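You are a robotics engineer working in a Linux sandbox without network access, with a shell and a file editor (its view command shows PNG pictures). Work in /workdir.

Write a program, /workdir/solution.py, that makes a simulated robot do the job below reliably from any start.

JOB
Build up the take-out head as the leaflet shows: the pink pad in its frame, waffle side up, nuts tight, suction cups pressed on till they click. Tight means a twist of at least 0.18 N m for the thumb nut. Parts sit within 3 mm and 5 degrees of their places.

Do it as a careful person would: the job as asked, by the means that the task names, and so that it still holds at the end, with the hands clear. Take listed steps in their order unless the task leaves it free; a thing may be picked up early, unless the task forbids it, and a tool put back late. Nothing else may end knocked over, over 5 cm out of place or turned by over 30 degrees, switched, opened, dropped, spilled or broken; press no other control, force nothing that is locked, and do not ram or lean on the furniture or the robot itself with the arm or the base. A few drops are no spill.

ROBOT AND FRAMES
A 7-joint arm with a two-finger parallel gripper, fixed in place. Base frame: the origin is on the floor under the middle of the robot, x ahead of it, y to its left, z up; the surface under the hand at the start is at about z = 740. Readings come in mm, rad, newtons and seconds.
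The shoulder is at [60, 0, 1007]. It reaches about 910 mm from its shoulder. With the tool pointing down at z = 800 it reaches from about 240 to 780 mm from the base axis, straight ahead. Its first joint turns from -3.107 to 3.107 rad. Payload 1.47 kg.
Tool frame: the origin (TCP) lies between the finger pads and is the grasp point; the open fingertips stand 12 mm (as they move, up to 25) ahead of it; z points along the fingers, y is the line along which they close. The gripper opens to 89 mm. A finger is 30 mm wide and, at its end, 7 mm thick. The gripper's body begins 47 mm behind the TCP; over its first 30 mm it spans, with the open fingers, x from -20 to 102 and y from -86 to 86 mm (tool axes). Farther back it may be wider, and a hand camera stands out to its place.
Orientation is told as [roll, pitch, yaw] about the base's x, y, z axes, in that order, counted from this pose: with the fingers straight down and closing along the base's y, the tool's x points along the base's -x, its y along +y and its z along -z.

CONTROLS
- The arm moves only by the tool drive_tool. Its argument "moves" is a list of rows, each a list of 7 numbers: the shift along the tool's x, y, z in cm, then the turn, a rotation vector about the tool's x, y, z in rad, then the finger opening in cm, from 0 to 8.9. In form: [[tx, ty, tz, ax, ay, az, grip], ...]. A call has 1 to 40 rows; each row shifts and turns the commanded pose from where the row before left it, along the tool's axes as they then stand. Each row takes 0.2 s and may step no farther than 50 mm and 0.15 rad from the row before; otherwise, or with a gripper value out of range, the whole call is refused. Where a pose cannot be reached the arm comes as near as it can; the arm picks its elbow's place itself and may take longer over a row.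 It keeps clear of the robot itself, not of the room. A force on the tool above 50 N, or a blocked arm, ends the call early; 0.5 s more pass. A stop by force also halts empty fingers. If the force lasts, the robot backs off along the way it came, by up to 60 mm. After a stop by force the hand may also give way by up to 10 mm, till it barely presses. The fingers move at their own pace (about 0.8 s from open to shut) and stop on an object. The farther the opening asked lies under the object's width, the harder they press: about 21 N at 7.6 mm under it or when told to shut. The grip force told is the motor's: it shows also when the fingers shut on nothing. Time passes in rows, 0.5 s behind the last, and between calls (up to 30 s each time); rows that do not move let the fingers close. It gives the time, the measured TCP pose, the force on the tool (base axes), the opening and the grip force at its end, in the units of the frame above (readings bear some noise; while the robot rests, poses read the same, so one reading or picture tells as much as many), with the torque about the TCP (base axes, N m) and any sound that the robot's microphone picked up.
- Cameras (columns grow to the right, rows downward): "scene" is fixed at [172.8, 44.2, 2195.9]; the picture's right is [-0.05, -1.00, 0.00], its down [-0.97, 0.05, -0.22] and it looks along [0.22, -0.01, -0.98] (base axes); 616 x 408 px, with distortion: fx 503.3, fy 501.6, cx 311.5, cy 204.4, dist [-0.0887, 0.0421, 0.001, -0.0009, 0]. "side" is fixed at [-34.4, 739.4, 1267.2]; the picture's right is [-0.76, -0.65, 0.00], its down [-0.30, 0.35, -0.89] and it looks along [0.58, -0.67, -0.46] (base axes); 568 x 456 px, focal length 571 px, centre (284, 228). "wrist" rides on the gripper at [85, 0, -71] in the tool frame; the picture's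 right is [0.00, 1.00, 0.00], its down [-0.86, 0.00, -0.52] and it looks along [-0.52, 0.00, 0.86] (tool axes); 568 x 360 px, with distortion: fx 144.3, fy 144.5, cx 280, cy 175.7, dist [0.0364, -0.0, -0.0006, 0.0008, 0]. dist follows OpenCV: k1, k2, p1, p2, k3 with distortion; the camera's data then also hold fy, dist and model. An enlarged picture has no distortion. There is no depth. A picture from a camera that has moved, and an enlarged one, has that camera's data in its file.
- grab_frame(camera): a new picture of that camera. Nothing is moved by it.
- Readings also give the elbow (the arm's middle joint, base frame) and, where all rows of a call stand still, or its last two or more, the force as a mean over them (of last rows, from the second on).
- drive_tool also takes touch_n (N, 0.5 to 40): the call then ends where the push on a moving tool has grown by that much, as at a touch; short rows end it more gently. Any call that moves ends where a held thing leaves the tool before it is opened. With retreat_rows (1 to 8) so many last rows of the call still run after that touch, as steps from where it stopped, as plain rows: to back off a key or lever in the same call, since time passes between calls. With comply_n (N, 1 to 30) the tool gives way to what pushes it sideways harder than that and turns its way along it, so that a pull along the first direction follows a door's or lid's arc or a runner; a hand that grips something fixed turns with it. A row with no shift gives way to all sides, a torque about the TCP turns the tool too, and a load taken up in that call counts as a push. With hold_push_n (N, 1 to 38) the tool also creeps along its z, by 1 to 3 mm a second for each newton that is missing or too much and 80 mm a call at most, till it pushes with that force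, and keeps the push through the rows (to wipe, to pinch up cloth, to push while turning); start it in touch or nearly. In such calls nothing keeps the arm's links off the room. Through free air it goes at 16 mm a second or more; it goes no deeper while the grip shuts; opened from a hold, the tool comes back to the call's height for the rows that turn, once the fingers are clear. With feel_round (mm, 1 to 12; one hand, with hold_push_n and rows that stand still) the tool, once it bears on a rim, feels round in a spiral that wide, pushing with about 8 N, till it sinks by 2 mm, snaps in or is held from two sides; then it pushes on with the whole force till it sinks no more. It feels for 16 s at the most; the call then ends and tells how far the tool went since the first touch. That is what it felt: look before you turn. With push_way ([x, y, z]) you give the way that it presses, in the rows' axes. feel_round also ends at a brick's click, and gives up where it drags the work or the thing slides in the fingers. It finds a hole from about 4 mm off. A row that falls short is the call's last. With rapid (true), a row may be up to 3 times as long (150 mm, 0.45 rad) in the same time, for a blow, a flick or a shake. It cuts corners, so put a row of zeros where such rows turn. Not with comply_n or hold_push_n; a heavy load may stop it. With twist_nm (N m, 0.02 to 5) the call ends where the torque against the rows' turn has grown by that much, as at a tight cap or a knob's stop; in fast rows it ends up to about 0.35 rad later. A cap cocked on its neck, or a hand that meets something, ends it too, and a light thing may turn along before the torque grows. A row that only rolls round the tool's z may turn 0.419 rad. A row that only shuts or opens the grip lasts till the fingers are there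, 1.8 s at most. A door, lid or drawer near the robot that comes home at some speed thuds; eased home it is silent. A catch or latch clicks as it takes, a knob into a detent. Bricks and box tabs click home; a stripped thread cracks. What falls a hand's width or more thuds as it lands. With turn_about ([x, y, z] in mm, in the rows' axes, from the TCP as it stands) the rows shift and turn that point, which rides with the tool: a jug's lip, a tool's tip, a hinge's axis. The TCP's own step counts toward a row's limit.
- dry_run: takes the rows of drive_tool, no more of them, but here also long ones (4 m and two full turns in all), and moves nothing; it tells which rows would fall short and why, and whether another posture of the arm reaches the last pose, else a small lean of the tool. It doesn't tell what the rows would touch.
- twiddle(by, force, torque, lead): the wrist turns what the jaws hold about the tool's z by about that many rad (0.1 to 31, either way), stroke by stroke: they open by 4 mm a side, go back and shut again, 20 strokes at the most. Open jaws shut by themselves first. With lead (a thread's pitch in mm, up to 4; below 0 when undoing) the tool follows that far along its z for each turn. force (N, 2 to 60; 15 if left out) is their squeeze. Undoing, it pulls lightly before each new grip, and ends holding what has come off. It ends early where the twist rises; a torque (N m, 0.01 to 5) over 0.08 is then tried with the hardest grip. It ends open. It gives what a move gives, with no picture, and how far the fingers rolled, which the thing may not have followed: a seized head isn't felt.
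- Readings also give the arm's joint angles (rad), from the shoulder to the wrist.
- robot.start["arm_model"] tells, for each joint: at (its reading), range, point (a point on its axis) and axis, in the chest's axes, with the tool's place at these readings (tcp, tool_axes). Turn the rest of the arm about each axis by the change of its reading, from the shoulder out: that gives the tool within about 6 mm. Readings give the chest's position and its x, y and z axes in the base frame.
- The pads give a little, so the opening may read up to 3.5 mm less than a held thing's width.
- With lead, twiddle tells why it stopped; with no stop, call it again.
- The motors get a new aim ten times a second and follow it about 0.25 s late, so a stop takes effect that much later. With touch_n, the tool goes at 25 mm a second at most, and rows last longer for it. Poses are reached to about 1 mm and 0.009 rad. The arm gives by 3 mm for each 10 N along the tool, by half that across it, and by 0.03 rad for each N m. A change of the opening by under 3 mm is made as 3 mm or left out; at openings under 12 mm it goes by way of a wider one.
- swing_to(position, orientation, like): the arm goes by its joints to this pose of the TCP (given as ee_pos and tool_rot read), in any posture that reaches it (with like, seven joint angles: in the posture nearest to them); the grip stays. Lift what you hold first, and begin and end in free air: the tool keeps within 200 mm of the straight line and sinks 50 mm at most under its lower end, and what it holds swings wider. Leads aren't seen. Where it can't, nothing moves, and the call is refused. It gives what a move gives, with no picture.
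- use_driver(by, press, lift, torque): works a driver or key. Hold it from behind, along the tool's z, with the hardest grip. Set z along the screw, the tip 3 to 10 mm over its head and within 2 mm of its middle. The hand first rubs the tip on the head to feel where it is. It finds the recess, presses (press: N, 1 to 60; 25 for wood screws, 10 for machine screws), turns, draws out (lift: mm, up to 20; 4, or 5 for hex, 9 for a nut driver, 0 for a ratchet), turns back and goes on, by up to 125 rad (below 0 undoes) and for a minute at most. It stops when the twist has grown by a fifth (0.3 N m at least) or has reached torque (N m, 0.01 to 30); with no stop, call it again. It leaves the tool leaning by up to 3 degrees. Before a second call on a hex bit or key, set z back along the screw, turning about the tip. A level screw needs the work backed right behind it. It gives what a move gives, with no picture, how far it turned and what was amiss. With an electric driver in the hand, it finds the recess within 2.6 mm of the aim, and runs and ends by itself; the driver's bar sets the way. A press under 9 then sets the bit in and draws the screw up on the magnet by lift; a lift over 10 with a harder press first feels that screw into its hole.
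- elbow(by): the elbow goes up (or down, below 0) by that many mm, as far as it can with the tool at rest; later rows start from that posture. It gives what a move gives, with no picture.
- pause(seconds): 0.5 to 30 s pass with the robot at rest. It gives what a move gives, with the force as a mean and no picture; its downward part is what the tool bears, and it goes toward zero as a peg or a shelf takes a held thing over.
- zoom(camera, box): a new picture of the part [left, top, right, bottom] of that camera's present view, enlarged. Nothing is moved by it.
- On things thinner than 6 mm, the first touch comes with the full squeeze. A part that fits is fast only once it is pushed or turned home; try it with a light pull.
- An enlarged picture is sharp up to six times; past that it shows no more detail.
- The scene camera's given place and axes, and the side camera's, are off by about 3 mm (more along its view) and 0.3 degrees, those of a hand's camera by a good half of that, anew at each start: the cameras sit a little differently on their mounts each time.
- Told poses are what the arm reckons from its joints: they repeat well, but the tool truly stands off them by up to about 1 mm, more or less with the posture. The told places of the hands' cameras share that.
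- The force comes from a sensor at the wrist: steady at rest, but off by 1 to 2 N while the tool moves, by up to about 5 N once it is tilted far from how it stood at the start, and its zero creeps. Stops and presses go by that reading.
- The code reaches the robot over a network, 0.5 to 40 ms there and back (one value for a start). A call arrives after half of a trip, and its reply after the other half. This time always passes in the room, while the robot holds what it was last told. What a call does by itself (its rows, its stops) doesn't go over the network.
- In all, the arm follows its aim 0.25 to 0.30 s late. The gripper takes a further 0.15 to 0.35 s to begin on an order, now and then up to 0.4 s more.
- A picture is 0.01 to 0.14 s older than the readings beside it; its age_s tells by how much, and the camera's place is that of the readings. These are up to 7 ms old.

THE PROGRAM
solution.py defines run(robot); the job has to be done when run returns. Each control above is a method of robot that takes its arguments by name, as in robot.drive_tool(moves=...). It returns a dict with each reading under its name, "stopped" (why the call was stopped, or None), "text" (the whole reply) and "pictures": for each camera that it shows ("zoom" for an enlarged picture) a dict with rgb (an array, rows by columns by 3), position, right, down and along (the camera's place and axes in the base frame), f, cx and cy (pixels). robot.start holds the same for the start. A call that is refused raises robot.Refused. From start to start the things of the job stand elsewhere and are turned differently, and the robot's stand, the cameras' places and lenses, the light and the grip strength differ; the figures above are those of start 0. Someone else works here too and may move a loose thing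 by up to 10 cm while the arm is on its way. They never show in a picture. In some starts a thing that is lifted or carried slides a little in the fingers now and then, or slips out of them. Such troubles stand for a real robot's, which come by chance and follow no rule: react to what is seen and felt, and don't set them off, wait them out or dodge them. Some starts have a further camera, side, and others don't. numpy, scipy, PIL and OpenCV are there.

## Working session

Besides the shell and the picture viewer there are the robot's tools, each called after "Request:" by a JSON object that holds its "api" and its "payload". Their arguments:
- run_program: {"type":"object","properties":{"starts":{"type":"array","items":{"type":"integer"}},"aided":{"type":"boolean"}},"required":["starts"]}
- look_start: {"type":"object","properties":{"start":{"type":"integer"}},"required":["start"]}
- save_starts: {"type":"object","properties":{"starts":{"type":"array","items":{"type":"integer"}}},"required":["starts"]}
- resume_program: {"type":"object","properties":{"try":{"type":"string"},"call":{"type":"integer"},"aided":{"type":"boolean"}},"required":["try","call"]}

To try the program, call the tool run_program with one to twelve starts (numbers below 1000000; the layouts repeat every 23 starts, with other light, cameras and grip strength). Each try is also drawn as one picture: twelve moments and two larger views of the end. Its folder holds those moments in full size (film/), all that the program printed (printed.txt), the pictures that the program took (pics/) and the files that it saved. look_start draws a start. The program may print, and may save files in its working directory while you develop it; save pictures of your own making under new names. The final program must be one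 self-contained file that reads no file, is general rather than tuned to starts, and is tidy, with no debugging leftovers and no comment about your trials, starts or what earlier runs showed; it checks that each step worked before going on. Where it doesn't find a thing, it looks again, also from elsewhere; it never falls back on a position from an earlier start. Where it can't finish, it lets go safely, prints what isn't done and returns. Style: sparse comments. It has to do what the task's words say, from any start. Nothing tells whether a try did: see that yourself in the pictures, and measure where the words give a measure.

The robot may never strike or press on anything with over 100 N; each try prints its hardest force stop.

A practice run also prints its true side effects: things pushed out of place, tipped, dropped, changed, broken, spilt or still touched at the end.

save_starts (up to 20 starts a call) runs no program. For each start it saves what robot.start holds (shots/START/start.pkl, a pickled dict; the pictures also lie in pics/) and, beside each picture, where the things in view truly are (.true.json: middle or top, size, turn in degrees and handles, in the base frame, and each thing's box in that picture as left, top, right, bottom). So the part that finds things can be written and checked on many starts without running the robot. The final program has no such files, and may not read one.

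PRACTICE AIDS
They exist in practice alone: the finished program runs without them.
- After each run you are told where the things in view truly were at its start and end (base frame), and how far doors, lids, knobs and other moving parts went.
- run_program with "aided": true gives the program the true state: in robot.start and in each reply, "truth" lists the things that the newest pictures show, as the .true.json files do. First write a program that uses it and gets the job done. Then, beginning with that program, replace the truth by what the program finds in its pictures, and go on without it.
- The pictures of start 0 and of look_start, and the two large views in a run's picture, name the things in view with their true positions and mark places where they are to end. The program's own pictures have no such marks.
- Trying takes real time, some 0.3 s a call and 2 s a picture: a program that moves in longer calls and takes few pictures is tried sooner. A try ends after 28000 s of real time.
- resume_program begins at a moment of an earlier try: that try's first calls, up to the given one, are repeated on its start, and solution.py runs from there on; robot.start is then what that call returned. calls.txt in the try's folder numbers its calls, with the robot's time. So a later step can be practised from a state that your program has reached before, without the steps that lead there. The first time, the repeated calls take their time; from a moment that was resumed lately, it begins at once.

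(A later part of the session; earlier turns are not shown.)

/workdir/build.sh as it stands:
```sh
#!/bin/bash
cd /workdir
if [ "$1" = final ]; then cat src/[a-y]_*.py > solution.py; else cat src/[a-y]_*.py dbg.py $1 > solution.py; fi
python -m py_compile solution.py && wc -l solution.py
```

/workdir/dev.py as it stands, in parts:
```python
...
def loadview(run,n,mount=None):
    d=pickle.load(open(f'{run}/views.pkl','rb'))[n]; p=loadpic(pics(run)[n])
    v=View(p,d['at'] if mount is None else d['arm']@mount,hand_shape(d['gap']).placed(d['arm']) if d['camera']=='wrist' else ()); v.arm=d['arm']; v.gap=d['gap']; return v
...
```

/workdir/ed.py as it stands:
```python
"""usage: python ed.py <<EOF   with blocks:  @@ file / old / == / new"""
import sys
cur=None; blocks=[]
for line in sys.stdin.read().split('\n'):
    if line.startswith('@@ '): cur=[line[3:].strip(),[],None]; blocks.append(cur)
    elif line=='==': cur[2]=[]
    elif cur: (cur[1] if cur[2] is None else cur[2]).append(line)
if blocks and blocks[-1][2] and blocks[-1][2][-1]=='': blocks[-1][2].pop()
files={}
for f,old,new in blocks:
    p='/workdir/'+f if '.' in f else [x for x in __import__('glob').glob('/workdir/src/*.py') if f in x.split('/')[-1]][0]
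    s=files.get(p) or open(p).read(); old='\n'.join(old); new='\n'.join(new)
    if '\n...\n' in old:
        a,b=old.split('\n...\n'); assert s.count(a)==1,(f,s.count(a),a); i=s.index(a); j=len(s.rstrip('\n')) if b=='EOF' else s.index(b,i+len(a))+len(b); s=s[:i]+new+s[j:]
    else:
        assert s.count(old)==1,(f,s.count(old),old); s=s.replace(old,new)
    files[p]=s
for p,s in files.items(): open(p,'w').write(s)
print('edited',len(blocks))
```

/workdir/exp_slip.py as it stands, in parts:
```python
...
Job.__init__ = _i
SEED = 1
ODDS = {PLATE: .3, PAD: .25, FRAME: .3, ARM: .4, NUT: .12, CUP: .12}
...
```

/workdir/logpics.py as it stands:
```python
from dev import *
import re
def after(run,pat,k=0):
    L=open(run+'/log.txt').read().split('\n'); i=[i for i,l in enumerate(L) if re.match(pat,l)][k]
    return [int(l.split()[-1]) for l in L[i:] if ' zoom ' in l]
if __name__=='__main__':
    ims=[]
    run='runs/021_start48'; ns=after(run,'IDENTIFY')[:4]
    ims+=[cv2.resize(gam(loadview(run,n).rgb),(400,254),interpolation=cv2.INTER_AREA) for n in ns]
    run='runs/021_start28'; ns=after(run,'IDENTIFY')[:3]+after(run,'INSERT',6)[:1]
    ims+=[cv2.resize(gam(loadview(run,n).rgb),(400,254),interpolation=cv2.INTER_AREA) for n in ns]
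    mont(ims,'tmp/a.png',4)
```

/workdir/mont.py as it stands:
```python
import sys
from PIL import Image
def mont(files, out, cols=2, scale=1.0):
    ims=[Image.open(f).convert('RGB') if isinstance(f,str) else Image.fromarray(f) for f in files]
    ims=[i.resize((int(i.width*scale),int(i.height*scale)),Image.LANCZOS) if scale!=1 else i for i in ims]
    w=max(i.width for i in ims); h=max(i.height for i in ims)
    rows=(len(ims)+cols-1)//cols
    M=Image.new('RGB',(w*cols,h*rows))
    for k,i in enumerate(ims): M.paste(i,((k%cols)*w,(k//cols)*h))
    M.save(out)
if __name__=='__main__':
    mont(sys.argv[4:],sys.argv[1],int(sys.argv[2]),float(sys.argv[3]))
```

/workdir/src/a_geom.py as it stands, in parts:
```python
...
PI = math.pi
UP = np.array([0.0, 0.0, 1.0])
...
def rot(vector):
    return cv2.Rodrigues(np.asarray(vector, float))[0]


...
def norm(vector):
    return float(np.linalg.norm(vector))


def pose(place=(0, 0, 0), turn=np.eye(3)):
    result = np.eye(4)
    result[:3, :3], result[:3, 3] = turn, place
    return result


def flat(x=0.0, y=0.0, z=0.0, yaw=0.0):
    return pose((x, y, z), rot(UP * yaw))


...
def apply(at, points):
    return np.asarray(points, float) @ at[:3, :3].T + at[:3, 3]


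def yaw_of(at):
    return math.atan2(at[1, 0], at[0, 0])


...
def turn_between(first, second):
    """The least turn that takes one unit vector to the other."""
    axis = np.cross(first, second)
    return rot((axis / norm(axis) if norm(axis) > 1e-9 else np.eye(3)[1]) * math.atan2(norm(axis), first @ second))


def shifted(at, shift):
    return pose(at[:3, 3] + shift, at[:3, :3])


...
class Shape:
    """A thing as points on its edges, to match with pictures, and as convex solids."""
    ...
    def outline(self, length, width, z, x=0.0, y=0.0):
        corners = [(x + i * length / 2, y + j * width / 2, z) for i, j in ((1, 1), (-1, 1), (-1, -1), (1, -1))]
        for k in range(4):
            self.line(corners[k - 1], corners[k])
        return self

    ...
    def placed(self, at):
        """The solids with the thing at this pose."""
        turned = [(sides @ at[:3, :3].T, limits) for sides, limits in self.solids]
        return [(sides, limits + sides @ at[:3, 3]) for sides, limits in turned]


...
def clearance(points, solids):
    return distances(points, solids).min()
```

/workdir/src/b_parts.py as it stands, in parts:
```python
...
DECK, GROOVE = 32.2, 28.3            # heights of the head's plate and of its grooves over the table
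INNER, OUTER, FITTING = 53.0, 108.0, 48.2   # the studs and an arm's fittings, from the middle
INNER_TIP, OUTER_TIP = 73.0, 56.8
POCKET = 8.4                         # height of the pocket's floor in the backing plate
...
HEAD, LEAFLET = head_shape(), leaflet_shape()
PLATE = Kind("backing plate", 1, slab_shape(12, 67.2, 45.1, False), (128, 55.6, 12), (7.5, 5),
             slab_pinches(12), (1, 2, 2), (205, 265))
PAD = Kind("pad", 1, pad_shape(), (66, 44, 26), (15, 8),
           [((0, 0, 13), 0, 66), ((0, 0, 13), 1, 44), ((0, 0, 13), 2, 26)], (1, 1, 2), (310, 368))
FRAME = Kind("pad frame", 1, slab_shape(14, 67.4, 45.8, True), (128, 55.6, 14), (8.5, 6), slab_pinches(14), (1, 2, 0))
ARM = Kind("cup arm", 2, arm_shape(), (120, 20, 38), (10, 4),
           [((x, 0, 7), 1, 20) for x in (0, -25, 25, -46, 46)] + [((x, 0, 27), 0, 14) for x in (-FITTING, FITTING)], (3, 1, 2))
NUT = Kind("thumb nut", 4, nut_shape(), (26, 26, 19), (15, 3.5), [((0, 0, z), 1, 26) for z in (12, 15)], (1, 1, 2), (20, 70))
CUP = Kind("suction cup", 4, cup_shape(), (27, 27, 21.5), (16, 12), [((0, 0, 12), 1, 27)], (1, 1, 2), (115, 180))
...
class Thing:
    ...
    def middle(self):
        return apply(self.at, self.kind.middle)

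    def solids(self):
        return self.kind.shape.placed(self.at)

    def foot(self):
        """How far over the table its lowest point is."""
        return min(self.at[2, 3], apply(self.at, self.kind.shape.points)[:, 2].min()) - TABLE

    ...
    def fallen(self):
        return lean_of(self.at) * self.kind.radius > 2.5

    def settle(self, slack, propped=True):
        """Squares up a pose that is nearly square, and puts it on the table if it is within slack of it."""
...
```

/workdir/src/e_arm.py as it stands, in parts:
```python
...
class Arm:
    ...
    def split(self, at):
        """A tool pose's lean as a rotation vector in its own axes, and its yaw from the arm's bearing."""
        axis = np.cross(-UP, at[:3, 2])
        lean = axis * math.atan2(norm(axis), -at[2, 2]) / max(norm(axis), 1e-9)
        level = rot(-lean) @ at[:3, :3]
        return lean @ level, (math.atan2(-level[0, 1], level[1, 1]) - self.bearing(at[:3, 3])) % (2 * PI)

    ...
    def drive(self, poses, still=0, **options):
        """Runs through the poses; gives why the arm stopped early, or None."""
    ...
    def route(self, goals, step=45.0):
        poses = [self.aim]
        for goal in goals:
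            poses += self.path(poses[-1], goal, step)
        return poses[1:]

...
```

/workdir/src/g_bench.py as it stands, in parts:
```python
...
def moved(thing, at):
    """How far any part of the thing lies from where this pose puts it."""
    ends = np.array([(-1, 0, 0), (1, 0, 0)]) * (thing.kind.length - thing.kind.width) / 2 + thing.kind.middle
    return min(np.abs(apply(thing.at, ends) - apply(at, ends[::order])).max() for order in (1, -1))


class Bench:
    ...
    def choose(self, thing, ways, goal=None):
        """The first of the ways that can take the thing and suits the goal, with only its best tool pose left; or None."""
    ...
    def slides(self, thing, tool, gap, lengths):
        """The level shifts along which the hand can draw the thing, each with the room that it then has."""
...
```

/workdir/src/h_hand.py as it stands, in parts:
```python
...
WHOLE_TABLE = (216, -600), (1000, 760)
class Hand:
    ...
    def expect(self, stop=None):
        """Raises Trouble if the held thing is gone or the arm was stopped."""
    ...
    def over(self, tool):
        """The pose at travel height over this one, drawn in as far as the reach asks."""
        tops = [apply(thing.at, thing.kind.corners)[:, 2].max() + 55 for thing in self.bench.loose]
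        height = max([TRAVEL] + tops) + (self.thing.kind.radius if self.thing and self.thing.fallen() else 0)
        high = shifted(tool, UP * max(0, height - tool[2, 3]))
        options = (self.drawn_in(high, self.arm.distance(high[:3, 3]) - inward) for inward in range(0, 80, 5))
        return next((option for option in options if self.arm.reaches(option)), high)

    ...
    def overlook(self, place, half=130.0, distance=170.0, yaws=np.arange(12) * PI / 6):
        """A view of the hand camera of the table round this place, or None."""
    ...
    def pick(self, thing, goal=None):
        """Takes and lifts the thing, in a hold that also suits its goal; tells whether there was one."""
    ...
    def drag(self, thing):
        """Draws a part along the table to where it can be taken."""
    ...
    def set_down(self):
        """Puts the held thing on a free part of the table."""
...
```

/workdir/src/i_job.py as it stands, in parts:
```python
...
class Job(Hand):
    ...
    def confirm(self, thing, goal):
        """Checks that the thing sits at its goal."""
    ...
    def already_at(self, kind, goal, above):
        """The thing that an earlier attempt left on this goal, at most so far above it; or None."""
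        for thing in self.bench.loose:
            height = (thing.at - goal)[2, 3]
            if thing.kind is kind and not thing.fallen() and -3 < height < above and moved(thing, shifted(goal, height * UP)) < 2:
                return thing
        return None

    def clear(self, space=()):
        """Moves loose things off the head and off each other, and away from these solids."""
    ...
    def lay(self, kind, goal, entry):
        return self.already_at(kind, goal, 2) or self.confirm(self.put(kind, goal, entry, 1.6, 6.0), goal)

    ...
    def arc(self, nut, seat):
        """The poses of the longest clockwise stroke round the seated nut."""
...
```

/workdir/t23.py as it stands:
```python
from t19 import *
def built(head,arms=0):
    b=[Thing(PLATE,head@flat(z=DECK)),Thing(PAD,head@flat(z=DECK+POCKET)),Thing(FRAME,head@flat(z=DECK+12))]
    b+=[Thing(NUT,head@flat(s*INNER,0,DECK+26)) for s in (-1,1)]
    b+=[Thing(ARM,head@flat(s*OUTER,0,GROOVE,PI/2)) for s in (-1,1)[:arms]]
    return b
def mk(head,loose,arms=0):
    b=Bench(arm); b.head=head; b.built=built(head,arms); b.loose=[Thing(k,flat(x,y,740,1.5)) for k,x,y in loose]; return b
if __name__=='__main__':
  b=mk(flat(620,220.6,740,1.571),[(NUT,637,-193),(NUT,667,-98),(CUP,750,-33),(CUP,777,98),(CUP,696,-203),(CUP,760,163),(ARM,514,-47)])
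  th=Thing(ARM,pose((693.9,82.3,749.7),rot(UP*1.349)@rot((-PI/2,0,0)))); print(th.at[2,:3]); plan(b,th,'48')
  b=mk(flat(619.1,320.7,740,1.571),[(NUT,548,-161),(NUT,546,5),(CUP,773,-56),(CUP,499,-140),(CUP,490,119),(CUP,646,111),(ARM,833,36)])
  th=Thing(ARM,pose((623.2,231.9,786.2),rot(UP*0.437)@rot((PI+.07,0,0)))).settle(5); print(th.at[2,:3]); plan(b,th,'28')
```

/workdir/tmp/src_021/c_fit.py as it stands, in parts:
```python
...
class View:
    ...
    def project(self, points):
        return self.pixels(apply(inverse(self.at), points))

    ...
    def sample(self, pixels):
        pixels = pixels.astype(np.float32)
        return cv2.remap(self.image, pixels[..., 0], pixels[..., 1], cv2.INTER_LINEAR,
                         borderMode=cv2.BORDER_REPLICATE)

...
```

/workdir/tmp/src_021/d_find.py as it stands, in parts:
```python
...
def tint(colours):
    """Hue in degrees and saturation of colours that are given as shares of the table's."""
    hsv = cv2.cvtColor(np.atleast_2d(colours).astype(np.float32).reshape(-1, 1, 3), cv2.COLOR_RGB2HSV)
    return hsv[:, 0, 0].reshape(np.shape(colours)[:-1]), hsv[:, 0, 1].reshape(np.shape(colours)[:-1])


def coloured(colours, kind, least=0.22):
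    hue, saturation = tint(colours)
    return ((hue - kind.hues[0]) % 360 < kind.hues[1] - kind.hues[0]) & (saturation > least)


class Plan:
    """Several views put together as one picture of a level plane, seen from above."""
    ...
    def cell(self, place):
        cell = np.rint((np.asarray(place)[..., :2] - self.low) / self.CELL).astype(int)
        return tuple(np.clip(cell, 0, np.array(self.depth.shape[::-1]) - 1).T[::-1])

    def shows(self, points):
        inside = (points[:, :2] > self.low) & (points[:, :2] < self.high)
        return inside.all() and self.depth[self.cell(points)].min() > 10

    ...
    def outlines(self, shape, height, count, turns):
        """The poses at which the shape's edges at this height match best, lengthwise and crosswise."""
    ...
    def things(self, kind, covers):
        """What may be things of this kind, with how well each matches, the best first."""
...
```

View /workdir/tmp/a.png

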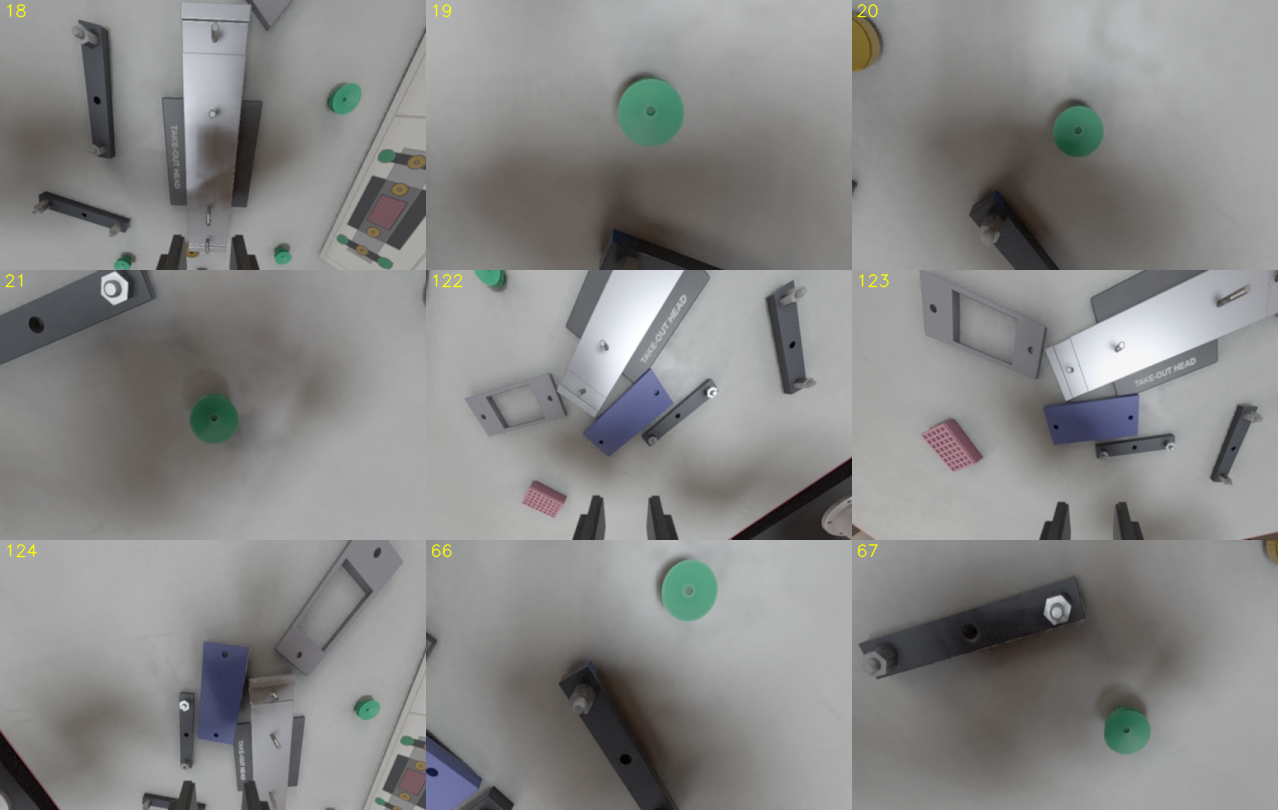

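```bash
cd /workdir && python summ.py 024 4 11 7 | cut -c1-1150; n=$(grep -n "^CLEAR_HAND" runs/024_start4/log.txt | sed -n 2p | cut -d: -f1); sed -n "$((n-6)),$((n+1))p" runs/024_start4/log.txt | cut -c1-170; n=$(grep -n "^INSERT" runs/024_start0/log.txt | sed -n 2p | cut -d: -f1); sed -n "$((n-6)),$((n+16))p" runs/024_start0/log.txt | cut -c1-150
```

```text
== start 4 upd  |46 plate:  |91 pad: fetch(pad) DROP [T@112 pad slipped] search upd loc(pad 753.9,301.3,738.1 up1.0 w2.3)  |142 pad: fetch(pad) set_down  |225 frame:  |257 nut: tight  |405 nut:  |526 nut: tight fetch(arm) set_down  |583 arm: DROP heard:thud [T@599 cup arm slipped] search upd loc(arm 555.3,108.1,741.6 up1.0 w1.43)  |619 arm: rub  |687 arm: DROP [T@700 cup arm slipped] search upd upd loc(arm 431.9,358.4,741.7 up1.0 w1.46)  |735 arm: rub e0.75  |805 nut: tight  |951 nut: tight  |1092 cup:  |1125 cup:  |1160 cup: DROP [T@1177 suction cup slipped] search upd loc(cup 538.4,364.7,763.1 up-1.0 w2.03)  |1196 cup: fetch(cup) set_down fetch(cup) e0.48 [T@1245 suction cup wasn't where it had been] search upd loc(cup 439.9,347.2,749.0 up0.34 w1.78)  |1266 cup: fetch(cup) set_down i0.47 i0.45  |1344 cup:
== start 11 upd  |49 plate: DROP [T@77 backing plate slipped] search upd loc(plate 753.0,269.4,752.0 up-1.0 w1.2)  |103 plate: fetch(plate) set_down fetch(plate) set_down DROP [T@198 backing plate slipped] search upd loc(plate 410.2,517.7,769.1 up0.0 w1.22)  |219 plate: fetch(plate) set_down fetch(plate) set_down fetch(plate) set_down fetch(plate) e0.61 [T@356 backing plate wasn't where it had been] search upd loc(plate 227.4,488.4,846.9 up-0.86 w0.07) upd SWING loc(plate 337.0,425.6,805.1 up0.0 w1.11)  |445 plate: fetch(plate) e0.61 set_down e0.65 [T@511 backing plate wasn't where it had been] search upd loc(plate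 338.9,419.7,752.5 up-1.0 w1.22)  |532 plate: fetch(plate) e0.10 [T@568 backing plate wasn't where it had been] search upd loc(plate 275.7,481.1,752.6 up-1.0 w1.13)  |589 plate: fetch(plate) set_down DROP heard:thud [T@662 backing plate slipped] search upd loc(plate 228.1,384.3,740.3 up1.0 w1.69)  |683 plate: DROP heard:thud [T@727 backing plate slipped] search upd upd loc(plate 227.8,382.0,740.0 up1.0 w1.63)  |771 plate: rub  |838 pad: e0.79 e0.78  |867 frame: rub  |912 nut: tight  |1050 nut: tight  |1194 arm: rub rub  |1
== start 7 upd  |45 plate:  |94 pad:  |125 frame: DROP [T@149 pad frame slipped] search upd loc(frame 715.8,129.8,740.5 up1.0 w1.47)  |177 frame: e0.09 [T@213 pad frame wasn't where it had been] search upd loc(frame 751.2,84.1,740.0 up1.0 w1.72)  |238 frame: DROP [T@281 pad frame slipped] search upd loc(frame 713.4,111.5,740.5 up1.0 w1.52)  |308 frame:  |369 nut: tight  |556 nut: tight  |730 arm: [T@745 cup arm slipped] search upd loc(arm 547.5,-41.9,740.3 up1.0 w1.48)  |766 arm: rub  |831 arm: rub  |869 nut: tight  |1049 nut: loose tight  |1210 cup: i0.45  |1240 cup:  |1272 cup: i0.38 i0.33  |1320 cup: i0.42 i0.35
  #286 dr 12 twist_nm=0.13 t511 620.4 323.6 836.1 | 0.0 -0.0 1.47 F -4.0 -1.9 1.5 Mz 0.0 g 25.7 27.8 q3 -0.26  
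  #287 dr 2  t513 620.3 323.6 836.1 | 0.0 -0.0 1.47 F -0.1 1.0 0.6 Mz -0.01 g 34.3 0.0 q3 -0.26  
  #288 dr 13  t516 620.9 324.3 835.8 | 0.0 -0.0 -0.42 F -0.3 1.3 0.8 Mz -0.01 g 34.3 0.1 q3 0.54  
  #289 dr 2  t517 620.9 323.5 836.0 | 0.0 -0.0 -0.42 F -1.7 -1.0 1.1 Mz -0.01 g 25.7 28.0 q3 0.54  
  #290 dr 12 twist_nm=0.13 t520 620.1 326.0 834.7 | 0.0 -0.0 1.71 F -2.1 -0.5 0.7 Mz -0.07 g 25.4 27.1 q3 -0.22 TWIST 
  #291 dr 2  t522 620.2 326.0 834.7 | 0.0 -0.0 1.71 F 0.0 0.4 -0.3 Mz -0.01 g 34.3 0.1 q3 -0.22  
CLEAR_HAND
  #292 dr 2  t523 620.1 326.0 834.7 | 0.0 -0.0 1.71 F -0.1 0.5 -0.3 Mz 0.0 g 40.6 0.1 q3 -0.22  
APPROACH <pad [525.3 234.2 740.3 y2.673 l0.000]> . -> Way([525.3 234.2 770.7 y-0.469 l0.000] 53.0 [0.0 0.0 30.4 y3.142 l0.000])
  #69 dr 7 touch_n=5 t117 525.2 234.7 769.8 | 0.0 0.0 2.67 F -0.3 0.2 0.1 Mz 0.0 g 52.4 0.0 q3 0.2  
  #70 dr 2  t118 525.1 234.7 770.1 | 0.0 0.0 2.67 F -0.2 0.1 0.2 Mz -0.01 g 42.5 20.2 q3 0.2  
  #71 zoom wrist pic 21
IN_HAND [0.4 0.0 29.8 y-3.142 l0.000] -> ([0.5 0.3 29.8 y3.142 l0.000] 0.69)
  #72 dr 3  t120 524.8 234.4 810.4 | 0.0 0.0 2.67 F -0.3 0.1 -1.5 Mz -0.02 g 42.5 20.2 q3 0.21  
INSERT [619.4 20.6 780.6 y1.572 l0.000] 5 1.6 6.0
  #73 dr 12  t123 619.7 19.7 884.3 | 0.0 -0.0 1.57 F -0.2 0.1 -1.0 Mz -0.01 g 42.5 20.9 q3 -0.05  
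  #74 dr 4  t124 618.8 20.2 851.4 | -0.0 -0.0 1.57 F -0.2 0.0 -1.0 Mz -0.01 g 42.5 20.7 q3 -0.05  
  #75 zoom wrist pic 22
IN_HAND [0.5 0.3 33.8 y3.142 l0.000] -> ([0.4 0.2 38.8 y3.142 l0.005] 0.42)
  #76 dr 4 touch_n=5 t127 618.9 20.6 821.2 | -0.0 -0.0 1.57 F -0.1 0.3 0.4 Mz 0.0 g 42.5 21.2 q3 -0.02 TOUCH 
  #77 dr 3  t128 618.9 20.6 821.2 | -0.0 -0.0 1.57 F -0.1 0.3 0.3 Mz 0.0 g 42.5 20.8 q3 -0.02  
  #78 dr 3  t129 618.9 20.7 821.1 | -0.0 0.0 1.57 F -0.4 0.5 2.2 Mz -0.02 g 42.5 21.0 q3 -0.02  
  #79 dr 3  t130 619.0 20.8 821.0 | -0.0 0.0 1.57 F -1.8 0.5 5.7 Mz -0.04 g 42.5 20.2 q3 -0.02  
LOWER 810.36 6.0 -> 10.64
  #80 dr 11  t133 619.8 21.0 820.9 | 0.0 0.01 1.57 F -0.8 0.0 3.7 Mz -0.03 g 42.5 20.2 q3 -0.03  
  #81 dr 11  t136 620.0 20.9 820.9 | -0.0 0.01 1.57 F 0.4 0.0 3.9 Mz 0.01 g 42.5 20.6 q3 -0.03  
RUB [619.4 20.9 810.4 y-1.570 l0.000] -> False
  #82 dr 1  t137 619.5 20.8 823.8 | 0.0 0.01 1.57 F -0.5 0.0 -0.8 Mz -0.01 g 42.5 20.5 q3 -0.03  
  #83 dr 3  t138 620.7 20.8 824.0 | -0.0 0.01 1.57 F -0.7 -0.2 -0.4 Mz -0.01 g 42.5 20.5 q3 -0.03  
  #84 dr 6 touch_n=3.5 t139 620.8 20.8 822.9 | 0.0 0.01 1.57 F -0.8 0.0 -1.0 Mz -0.03 g 42.5 20.7 q3 -0.03 TOUCH 
  #85 dr 2  t140 620.9 20.8 823.0 | 0.0 0.0 1.57 F -1.1 -0.2 -1.7 Mz -0.04 g 42.5 20.8 q3 -0.03  
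```

```bash
cd /workdir && export OMP_NUM_THREADS=1 && cat > t24.py <<'EOT'
from logpics import *
from t23 import built
EDGE=Shape().outline(120,14,14)
def test(run,pat,k,head,arms,truth):
    ns=after(run,pat,k); head=flat(*head,740,PI/2); st=HEAD.placed(head)+[s for t in built(head,arms) for s in t.solids()]
    v0=loadview(run,ns[0]); vs=[loadview(run,n) for n in ns[1:10]]
    ims=[]
    for views,corners in (([v0],(np.array(truth)-170,np.array(truth)+170)),(vs,WHOLE_TABLE)):
        plan=Plan(views,*corners,14,st); out=[]
        for at in plan.outlines(EDGE,14,8,True):
            spots=np.array([(x*50,0,0) for x in np.linspace(-1,1,7)]); c=np.median(plan.colours[plan.cell(apply(at,spots))],axis=0)
            side=[np.median(plan.colours[plan.cell(apply(at,spots+(0,y,0)))].mean(axis=1)) for y in (-16,16)]
            out.append('(%d,%d c%.2f s%.2f/%.2f%s)'%(*at[:2,3],c.mean(),*side,' TRUE' if norm(at[:2,3]-truth)<20 else ''))
        print(run,len(views),*out); ims.append(cv2.resize(np.clip(plan.colours*170,0,255).astype(np.uint8)[::-1].transpose(1,0,2)[::-1].copy(),(680,392)))
    return ims[1]
a=test('runs/024_start5','SEARCH cup arm',1,(620,320),1,(747,185))
b=test('runs/021_start48','SEARCH cup arm',0,(620,220.6),0,(694,82))
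mont([a,b],'tmp/a.png',2)
EOT
python t24.py
```

```text
runs/024_start5 1 (665,295 c0.42 s0.96/1.00) (665,275 c0.40 s0.96/1.00) (665,319 c0.42 s0.97/1.00)
runs/024_start5 9 (754,176 c0.32 s0.84/0.80 TRUE) (574,324 c0.66 s1.00/0.89) (854,250 c0.27 s0.47/1.01) (900,266 c0.27 s1.08/0.48) (850,222 c0.27 s0.48/0.97) (882,442 c0.51 s0.50/1.00) (800,196 c0.31 s0.84/0.82) (888,180 c0.51 s0.73/1.08)
runs/021_start48 1 (668,184 c0.64 s1.06/0.72) (690,84 c0.31 s0.45/0.49 TRUE) (652,106 c0.58 s0.53/1.00) (814,110 c0.90 s0.98/0.90) (714,204 c1.15 s1.00/0.98) (716,152 c0.86 s0.79/1.01) (734,196 c1.19 s1.00/1.11) (764,184 c1.10 s1.00/1.09)
runs/021_start48 9 (686,86 c0.32 s0.90/0.73 TRUE) (966,434 c1.10 s0.87/1.11) (512,-42 c0.34 s0.82/0.84) (574,218 c0.58 s1.00/0.92) (842,178 c0.24 s0.44/0.95) (884,152 c0.25 s1.06/0.44) (888,180 c0.26 s1.04/0.45) (874,432 c1.02 s1.09/0.88)
```

View /workdir/tmp/a.png

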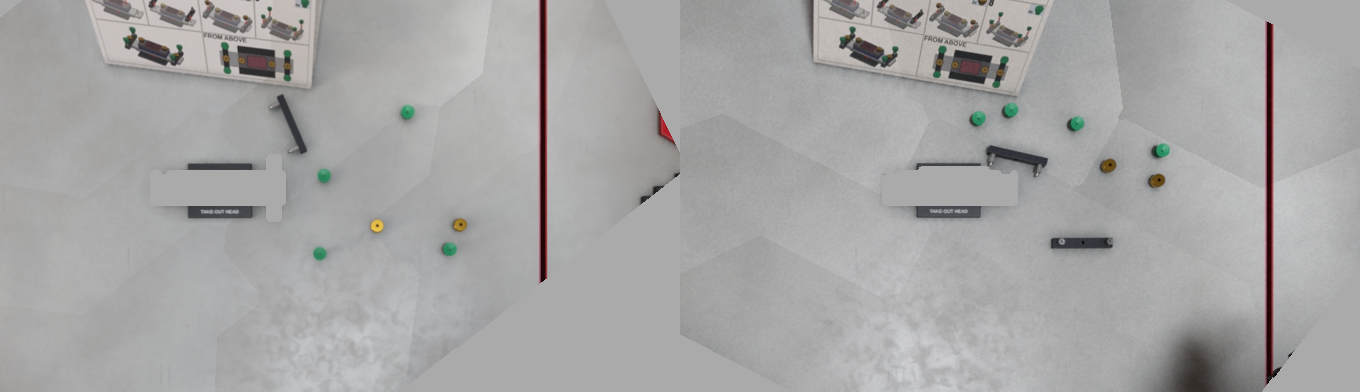

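```bash
cd /workdir && export OMP_NUM_THREADS=1 && python ed.py <<'EOT'
@@ parts
KINDS = (PLATE, PAD, NUT, CUP, FRAME, ARM)
==
KINDS = (PLATE, PAD, CUP, NUT, FRAME, ARM)
EDGEWISE = Shape().outline(122, 14, 14)      # an arm or the frame on its side, seen from above
@@ find
def attitudes(kind):
==
def looks_like(views, thing):
    """Whether the views show the thing in its own colour rather than in that of another kind."""
    spots = apply(thing.at, thing.kind.middle + (thing.kind.corners - thing.kind.middle) * 0.4)[None]
    colours = np.vstack([view.sample(view.project(spots))[0] / np.median(view.image, axis=(0, 1)).clip(1) for view in views])
    counts = {kind: coloured(colours, kind).sum() for kind in KINDS if kind.hues}
    return thing.kind not in counts or counts[thing.kind] >= max(counts.values()) / 2


def attitudes(kind):
@@ bench
        """Takes over the loose things that a plan shows, and keeps those that it can't show; gives the new ones."""
...
        return [thing for thing in self.loose if thing not in old]
==
        """Forgets the loose things that a plan shows to be gone, and takes over and gives the new ones in it."""
        standing, built = self.standing(), [thing.kind for thing in self.built]
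        found = [thing for kind in KINDS if built.count(kind) < kind.count
                 for match, thing in plan.things(kind, standing) if match > 0.5]
        self.loose = [thing for thing in self.loose
                      if thing.fallen() or thing.foot() > 1 or not plan.shows(apply(thing.at, thing.kind.corners))
                      or any(other.kind is thing.kind and moved(thing, other.at) < 12 for other in found)]
        count = len(self.loose)
        for thing in found:
            core = apply(thing.at, np.linspace(-0.3, 0.3, 7)[:, None] * (thing.kind.length, 0, 0) + 6 * UP)
            if self.missing(thing.kind) and clearance(core, self.solids()) > 2:
                self.loose.append(thing)
        return self.loose[count:]

    def knows(self, thing):
        """Whether another thing of that size is already known to be in its place."""
        return any(abs(other.kind.length - thing.kind.length) < 3 and norm(other.middle() - thing.middle()) < 9
                   for other in self.loose + self.built)
@@ hand
        if worth > 0.6:
...
        return worth > 0.6
==
        if worth < 0.6 or self.bench.knows(thing) or not looks_like(views, thing):
            return False
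        thing.least_match, propped = 0.45, clearance(apply(thing.at, kind.shape.points), self.bench.solids()) < 4
        self.bench.loose.append(thing.settle(5, propped))
        return True
@@ hand
            middles = [apply(bench.head, (x, 0, 0)) for x in (-70, 70)]
            return [] if len(views) == 1 else middles if near is None else [near, *middles]
==
            bars = [at[:3, 3] for at in plan.outlines(EDGEWISE, 14, 6, True)
                    if plan.has_colour(ARM, at, 0.75) and clearance(apply(at, [5 * UP]), bench.solids()) > 3]
            middles = [apply(bench.head, (x, 0, 0)) for x in (-70, 70)]
            return bars[:1] if len(views) == 1 else bars[:2] + ([] if near is None else [near]) + middles
@@ find
    def has_colour(self, kind, at):
==
    def has_colour(self, kind, at, lightest=0.9):
@@ find
        return colour.mean() < 0.9 and tint(colour)[1] < 0.33
==
        return colour.mean() < lightest and tint(colour)[1] < 0.33
@@ hand
before @ flat(z=-4), (0, 0.6, 5, 0, 0, 0), (0.15, 0.6, 6, 0, 0.004, 0))
==
before @ flat(z=-7), (0, 0.6, 8, 0, 0, 0), (0.15, 0.6, 12, 0, 0.004, 0))
@@ hand
        if self.pick(thing):
            self.set_down()
        else:
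            self.drag(thing)
==
        points = apply(thing.at, thing.kind.shape.points)
        crowd = [other for other in self.bench.loose if other is not thing and clearance(points, other.solids()) < 35]
        if any(map(self.pick, [thing] + crowd)):
            self.set_down()
        else:
            self.drag(thing)
@@ hand
        """Brings a thing out into the open, and nearer to upright if it has fallen over."""
==
        """Brings a thing out into the open and nearer to upright, or else moves away what crowds it."""
@@ job
            self.expect(arm.drive([shifted(tool, height * UP) for tool in arc[done::-1]], still=1))
==
            back = [shifted(tool, height * UP) for tool in arc[done::-1]]
            self.expect(arm.drive(arm.route(back[:1]) + back[1:], still=1))
@@ job
    def nut_height(self, nut, seat):
==
    def lay_pad_and_frame(self):
        """Lays both; after any trouble with the frame it first checks that the pad is still in its pocket."""
        bench, top = self.bench, DECK + PLATE.height
        pocket = flat(*bench.built[0].at[:2, 3], bench.head[2, 3] + DECK + POCKET, yaw_of(bench.head))
        seat, pad = bench.head @ flat(z=top), bench.built[-1]
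        if pad.kind is PAD and not self.already_at(FRAME, seat, 2):
            self.clear()
            self.overlook(pad.middle(), 50, 130)
            bench.loose.append(bench.built.pop())
            self.confirm(pad, pocket)
        if bench.built[-1].kind is not PAD:
            bench.build(self.lay(PAD, pocket, 5))
        return self.lay(FRAME, seat, INNER_TIP - top)

    def nut_height(self, nut, seat):
@@ job
        yield "pad", lambda: self.lay(PAD, flat(*bench.built[0].at[:2, 3], head[2, 3] + DECK + POCKET, yaw_of(head)), 5)
...
        top += FRAME.height
==
        yield "pad and frame", self.lay_pad_and_frame
        top = DECK + PLATE.height + FRAME.height
@@ job
                    self.bench.loose.remove(thing)
                    self.bench.built.append(thing)
==
                    self.bench.build(thing)
@@ bench
    def missing(self, kind):
==
    def build(self, thing):
        self.loose.remove(thing)
        self.built.append(thing)

    def missing(self, kind):
@@ dbg.py
or name == 'clear' and a:
==
or name == 'clear' and a:
EOT
./build.sh; cat > t25.py <<'EOT'
from dev import *
import re,sys
NAMES={k.name:k for k in KINDS}
n=0
for f in sorted(glob.glob('runs/024_start*/log.txt')):
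    run=f[:-8]; L=open(f).read().split('\n')
    for i,l in enumerate(L):
        m=re.match(r'LOCATE (\d) <(.*) \[(\S+) (\S+) (\S+) y(\S+) l.*up \[(.*)\] worth (\S+)',l)
        if not m or float(m.group(8))<.6 or not NAMES[m.group(2)].hues: continue
        kind=NAMES[m.group(2)]; up=np.array(eval(m.group(7))); up/=norm(up); yaw=float(m.group(6))
        R=turn_between(up,UP); R=rot(UP*(yaw-yaw_of(R)))@R
        th=Thing(kind,pose([float(m.group(k)) for k in (3,4,5)],R))
        views=[loadview(run,int(x.split('pic ')[1])) for x in [x for x in L[:i] if ' pic ' in x][-int(m.group(1)):]]
        spots=apply(th.at,kind.middle+(kind.corners-kind.middle)*.4)[None]
        colours=np.vstack([v.sample(v.project(spots))[0]/np.median(v.image,axis=(0,1)).clip(1) for v in views])
        c={k.name[-3:]:int(coloured(colours,k).sum()) for k in KINDS if k.hues}
        print(run[-2:],kind.name[-3:],*[f'{k}{v}' for k,v in c.items() if v],'' if looks_like(views,th) else 'REJECT',end=' | ')
EOT
python t25.py
```

```text
edited 16
1854 solution.py
t1 nut cup24 REJECT | t1 ate ate24  | t1 nut nut24  | t1 cup cup24  | t1 nut cup24 REJECT | t1 ate ate24  | t1 cup cup24  | t1 nut nut23  | t1 ate ate24  | t1 nut nut24  | t1 ate ate24  | t1 ate ate24  | t1 ate ate24  | t1 ate ate24  | t1 ate ate24  | 10 nut nut24  | 10 nut nut24  | 10 cup cup24  | 10 cup cup24  | 10 cup cup24  | 11 ate ate24  | 11 ate ate24  | 11 ate ate16  | 11 ate ate24  | 11 ate ate24  | 11 ate ate24  | 11 ate ate24  | t2 pad pad24  | t2 pad pad24  | t3 ate ate24  | t4 pad pad24  | t4 cup cup24  | t4 cup cup24  | t5 cup cup24  | t5 cup cup24  | t5 cup cup24  | t5 cup cup24  | t5 cup cup24  | t5 cup cup24  | t5 cup cup24  | t6 nut pad1 nut23  | t6 nut nut24  | t6 nut nut24  | t6 nut nut24  | t6 cup cup24  | t6 cup cup24  |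 t6 cup cup24  | t6 cup cup24  | t8 ate ate22  | t8 pad pad24  | t8 nut nut24  | t9 ate ate24  | t9 pad pad24  | t9 cup cup24  | 
```

```bash
cd /workdir && export OMP_NUM_THREADS=1 && python ed.py <<'EOT'
@@ hand
        if worth < 0.6 or self.bench.knows(thing)
==
        if worth < (0.4 if kind.hues else 0.6) or self.bench.knows(thing)
EOT
cat > t26.py <<'EOT'
from t23 import *
import sys
rng=np.random.default_rng(int(sys.argv[1])); head=flat(620,170,740,PI/2)
b=mk(head,[],2); b.built+=[Thing(NUT,head@flat(s*OUTER,0,GROOVE+14)) for s in (-1,1)]
res=[]; t0=time.time()
while time.time()-t0<float(sys.argv[2]):
    x,y=rng.uniform(0,165),rng.uniform(-100,100); lean=rng.choice([0,1.22,PI],p=[.3,.45,.25])
    th=Thing(CUP,head@pose((x,y,30),rot(UP*rng.uniform(0,7))@rot((0,lean,0)))); th.at=shifted(th.at,-UP*th.foot())
    if x<62 and abs(y)<52: th.at=shifted(th.at,7.8*UP)
    if clearance(apply(th.at,CUP.shape.points),b.solids())<0: continue
    b.loose=[th]; w=b.choose(th,any_ways); r='P'
    if w is None:
        w=b.choose(th,b.handles); r='X' if w is None else 'D' if list(b.slides(th,w.tools[0],0,range(30,241,30))) else 'H'
    res.append((x,y,lean,r))
pickle.dump(res,open('tmp/mc%s.pkl'%sys.argv[1],'wb'))
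EOT
(python t26.py 1 240 & python t26.py 2 240; wait); cat > t27.py <<'EOT'
import pickle,cv2,numpy as np,collections
res=sum((pickle.load(open(f'tmp/mc{k}.pkl','rb')) for k in (1,2)),[]); print(collections.Counter(r[3] for r in res))
im=np.full((630,540,3),255,np.uint8); P=lambda x,y:(int(x*3)+10,int(315+y*3))
for a,b in (((0,-55),(65,55)),((0,-28),(128,28)),((98,-60),(118,60))): cv2.rectangle(im,P(*a),P(*b),(90,90,90),1)
for x,y,l,r in res: cv2.putText(im,'usd'[int(l+.5) if l<2 else 2],P(x-1.5,y+1.5),0,.5,{'P':(0,160,0),'D':(255,0,0),'H':(255,0,255),'X':(0,0,255)}[r],2)
cv2.imwrite('tmp/a.png',im)
EOT
python t27.py
```

```text
edited 1
Counter({'P': 99, 'D': 13, 'X': 13})
```

View /workdir/tmp/a.png

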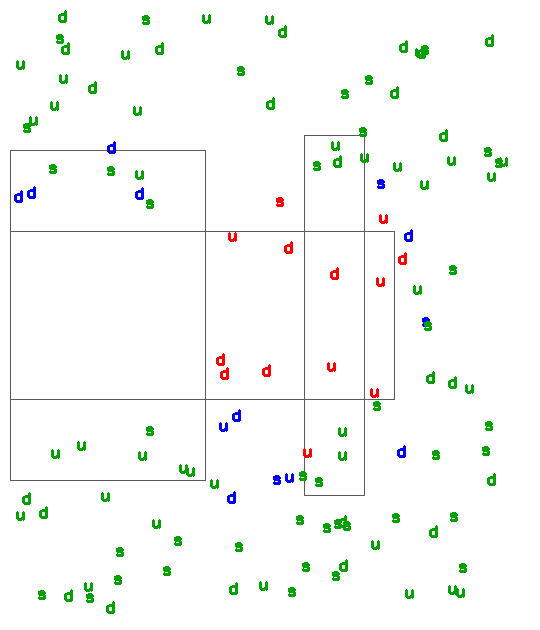

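```bash
cd /workdir && ./build.sh final && python t21.py | grep -v "unused local"; sed -i 's/^SEED = 1/SEED = 2/' exp_slip.py && ./build.sh exp_slip.py && rm -rf tmp/src_025 && cp -r src tmp/src_025
```

```text
1790 solution.py
unused globals ['run']
unused methods/attrs set()
unknown attrs {'tools', '_replace', 'parked', 'CELL'}
1883 solution.py
```

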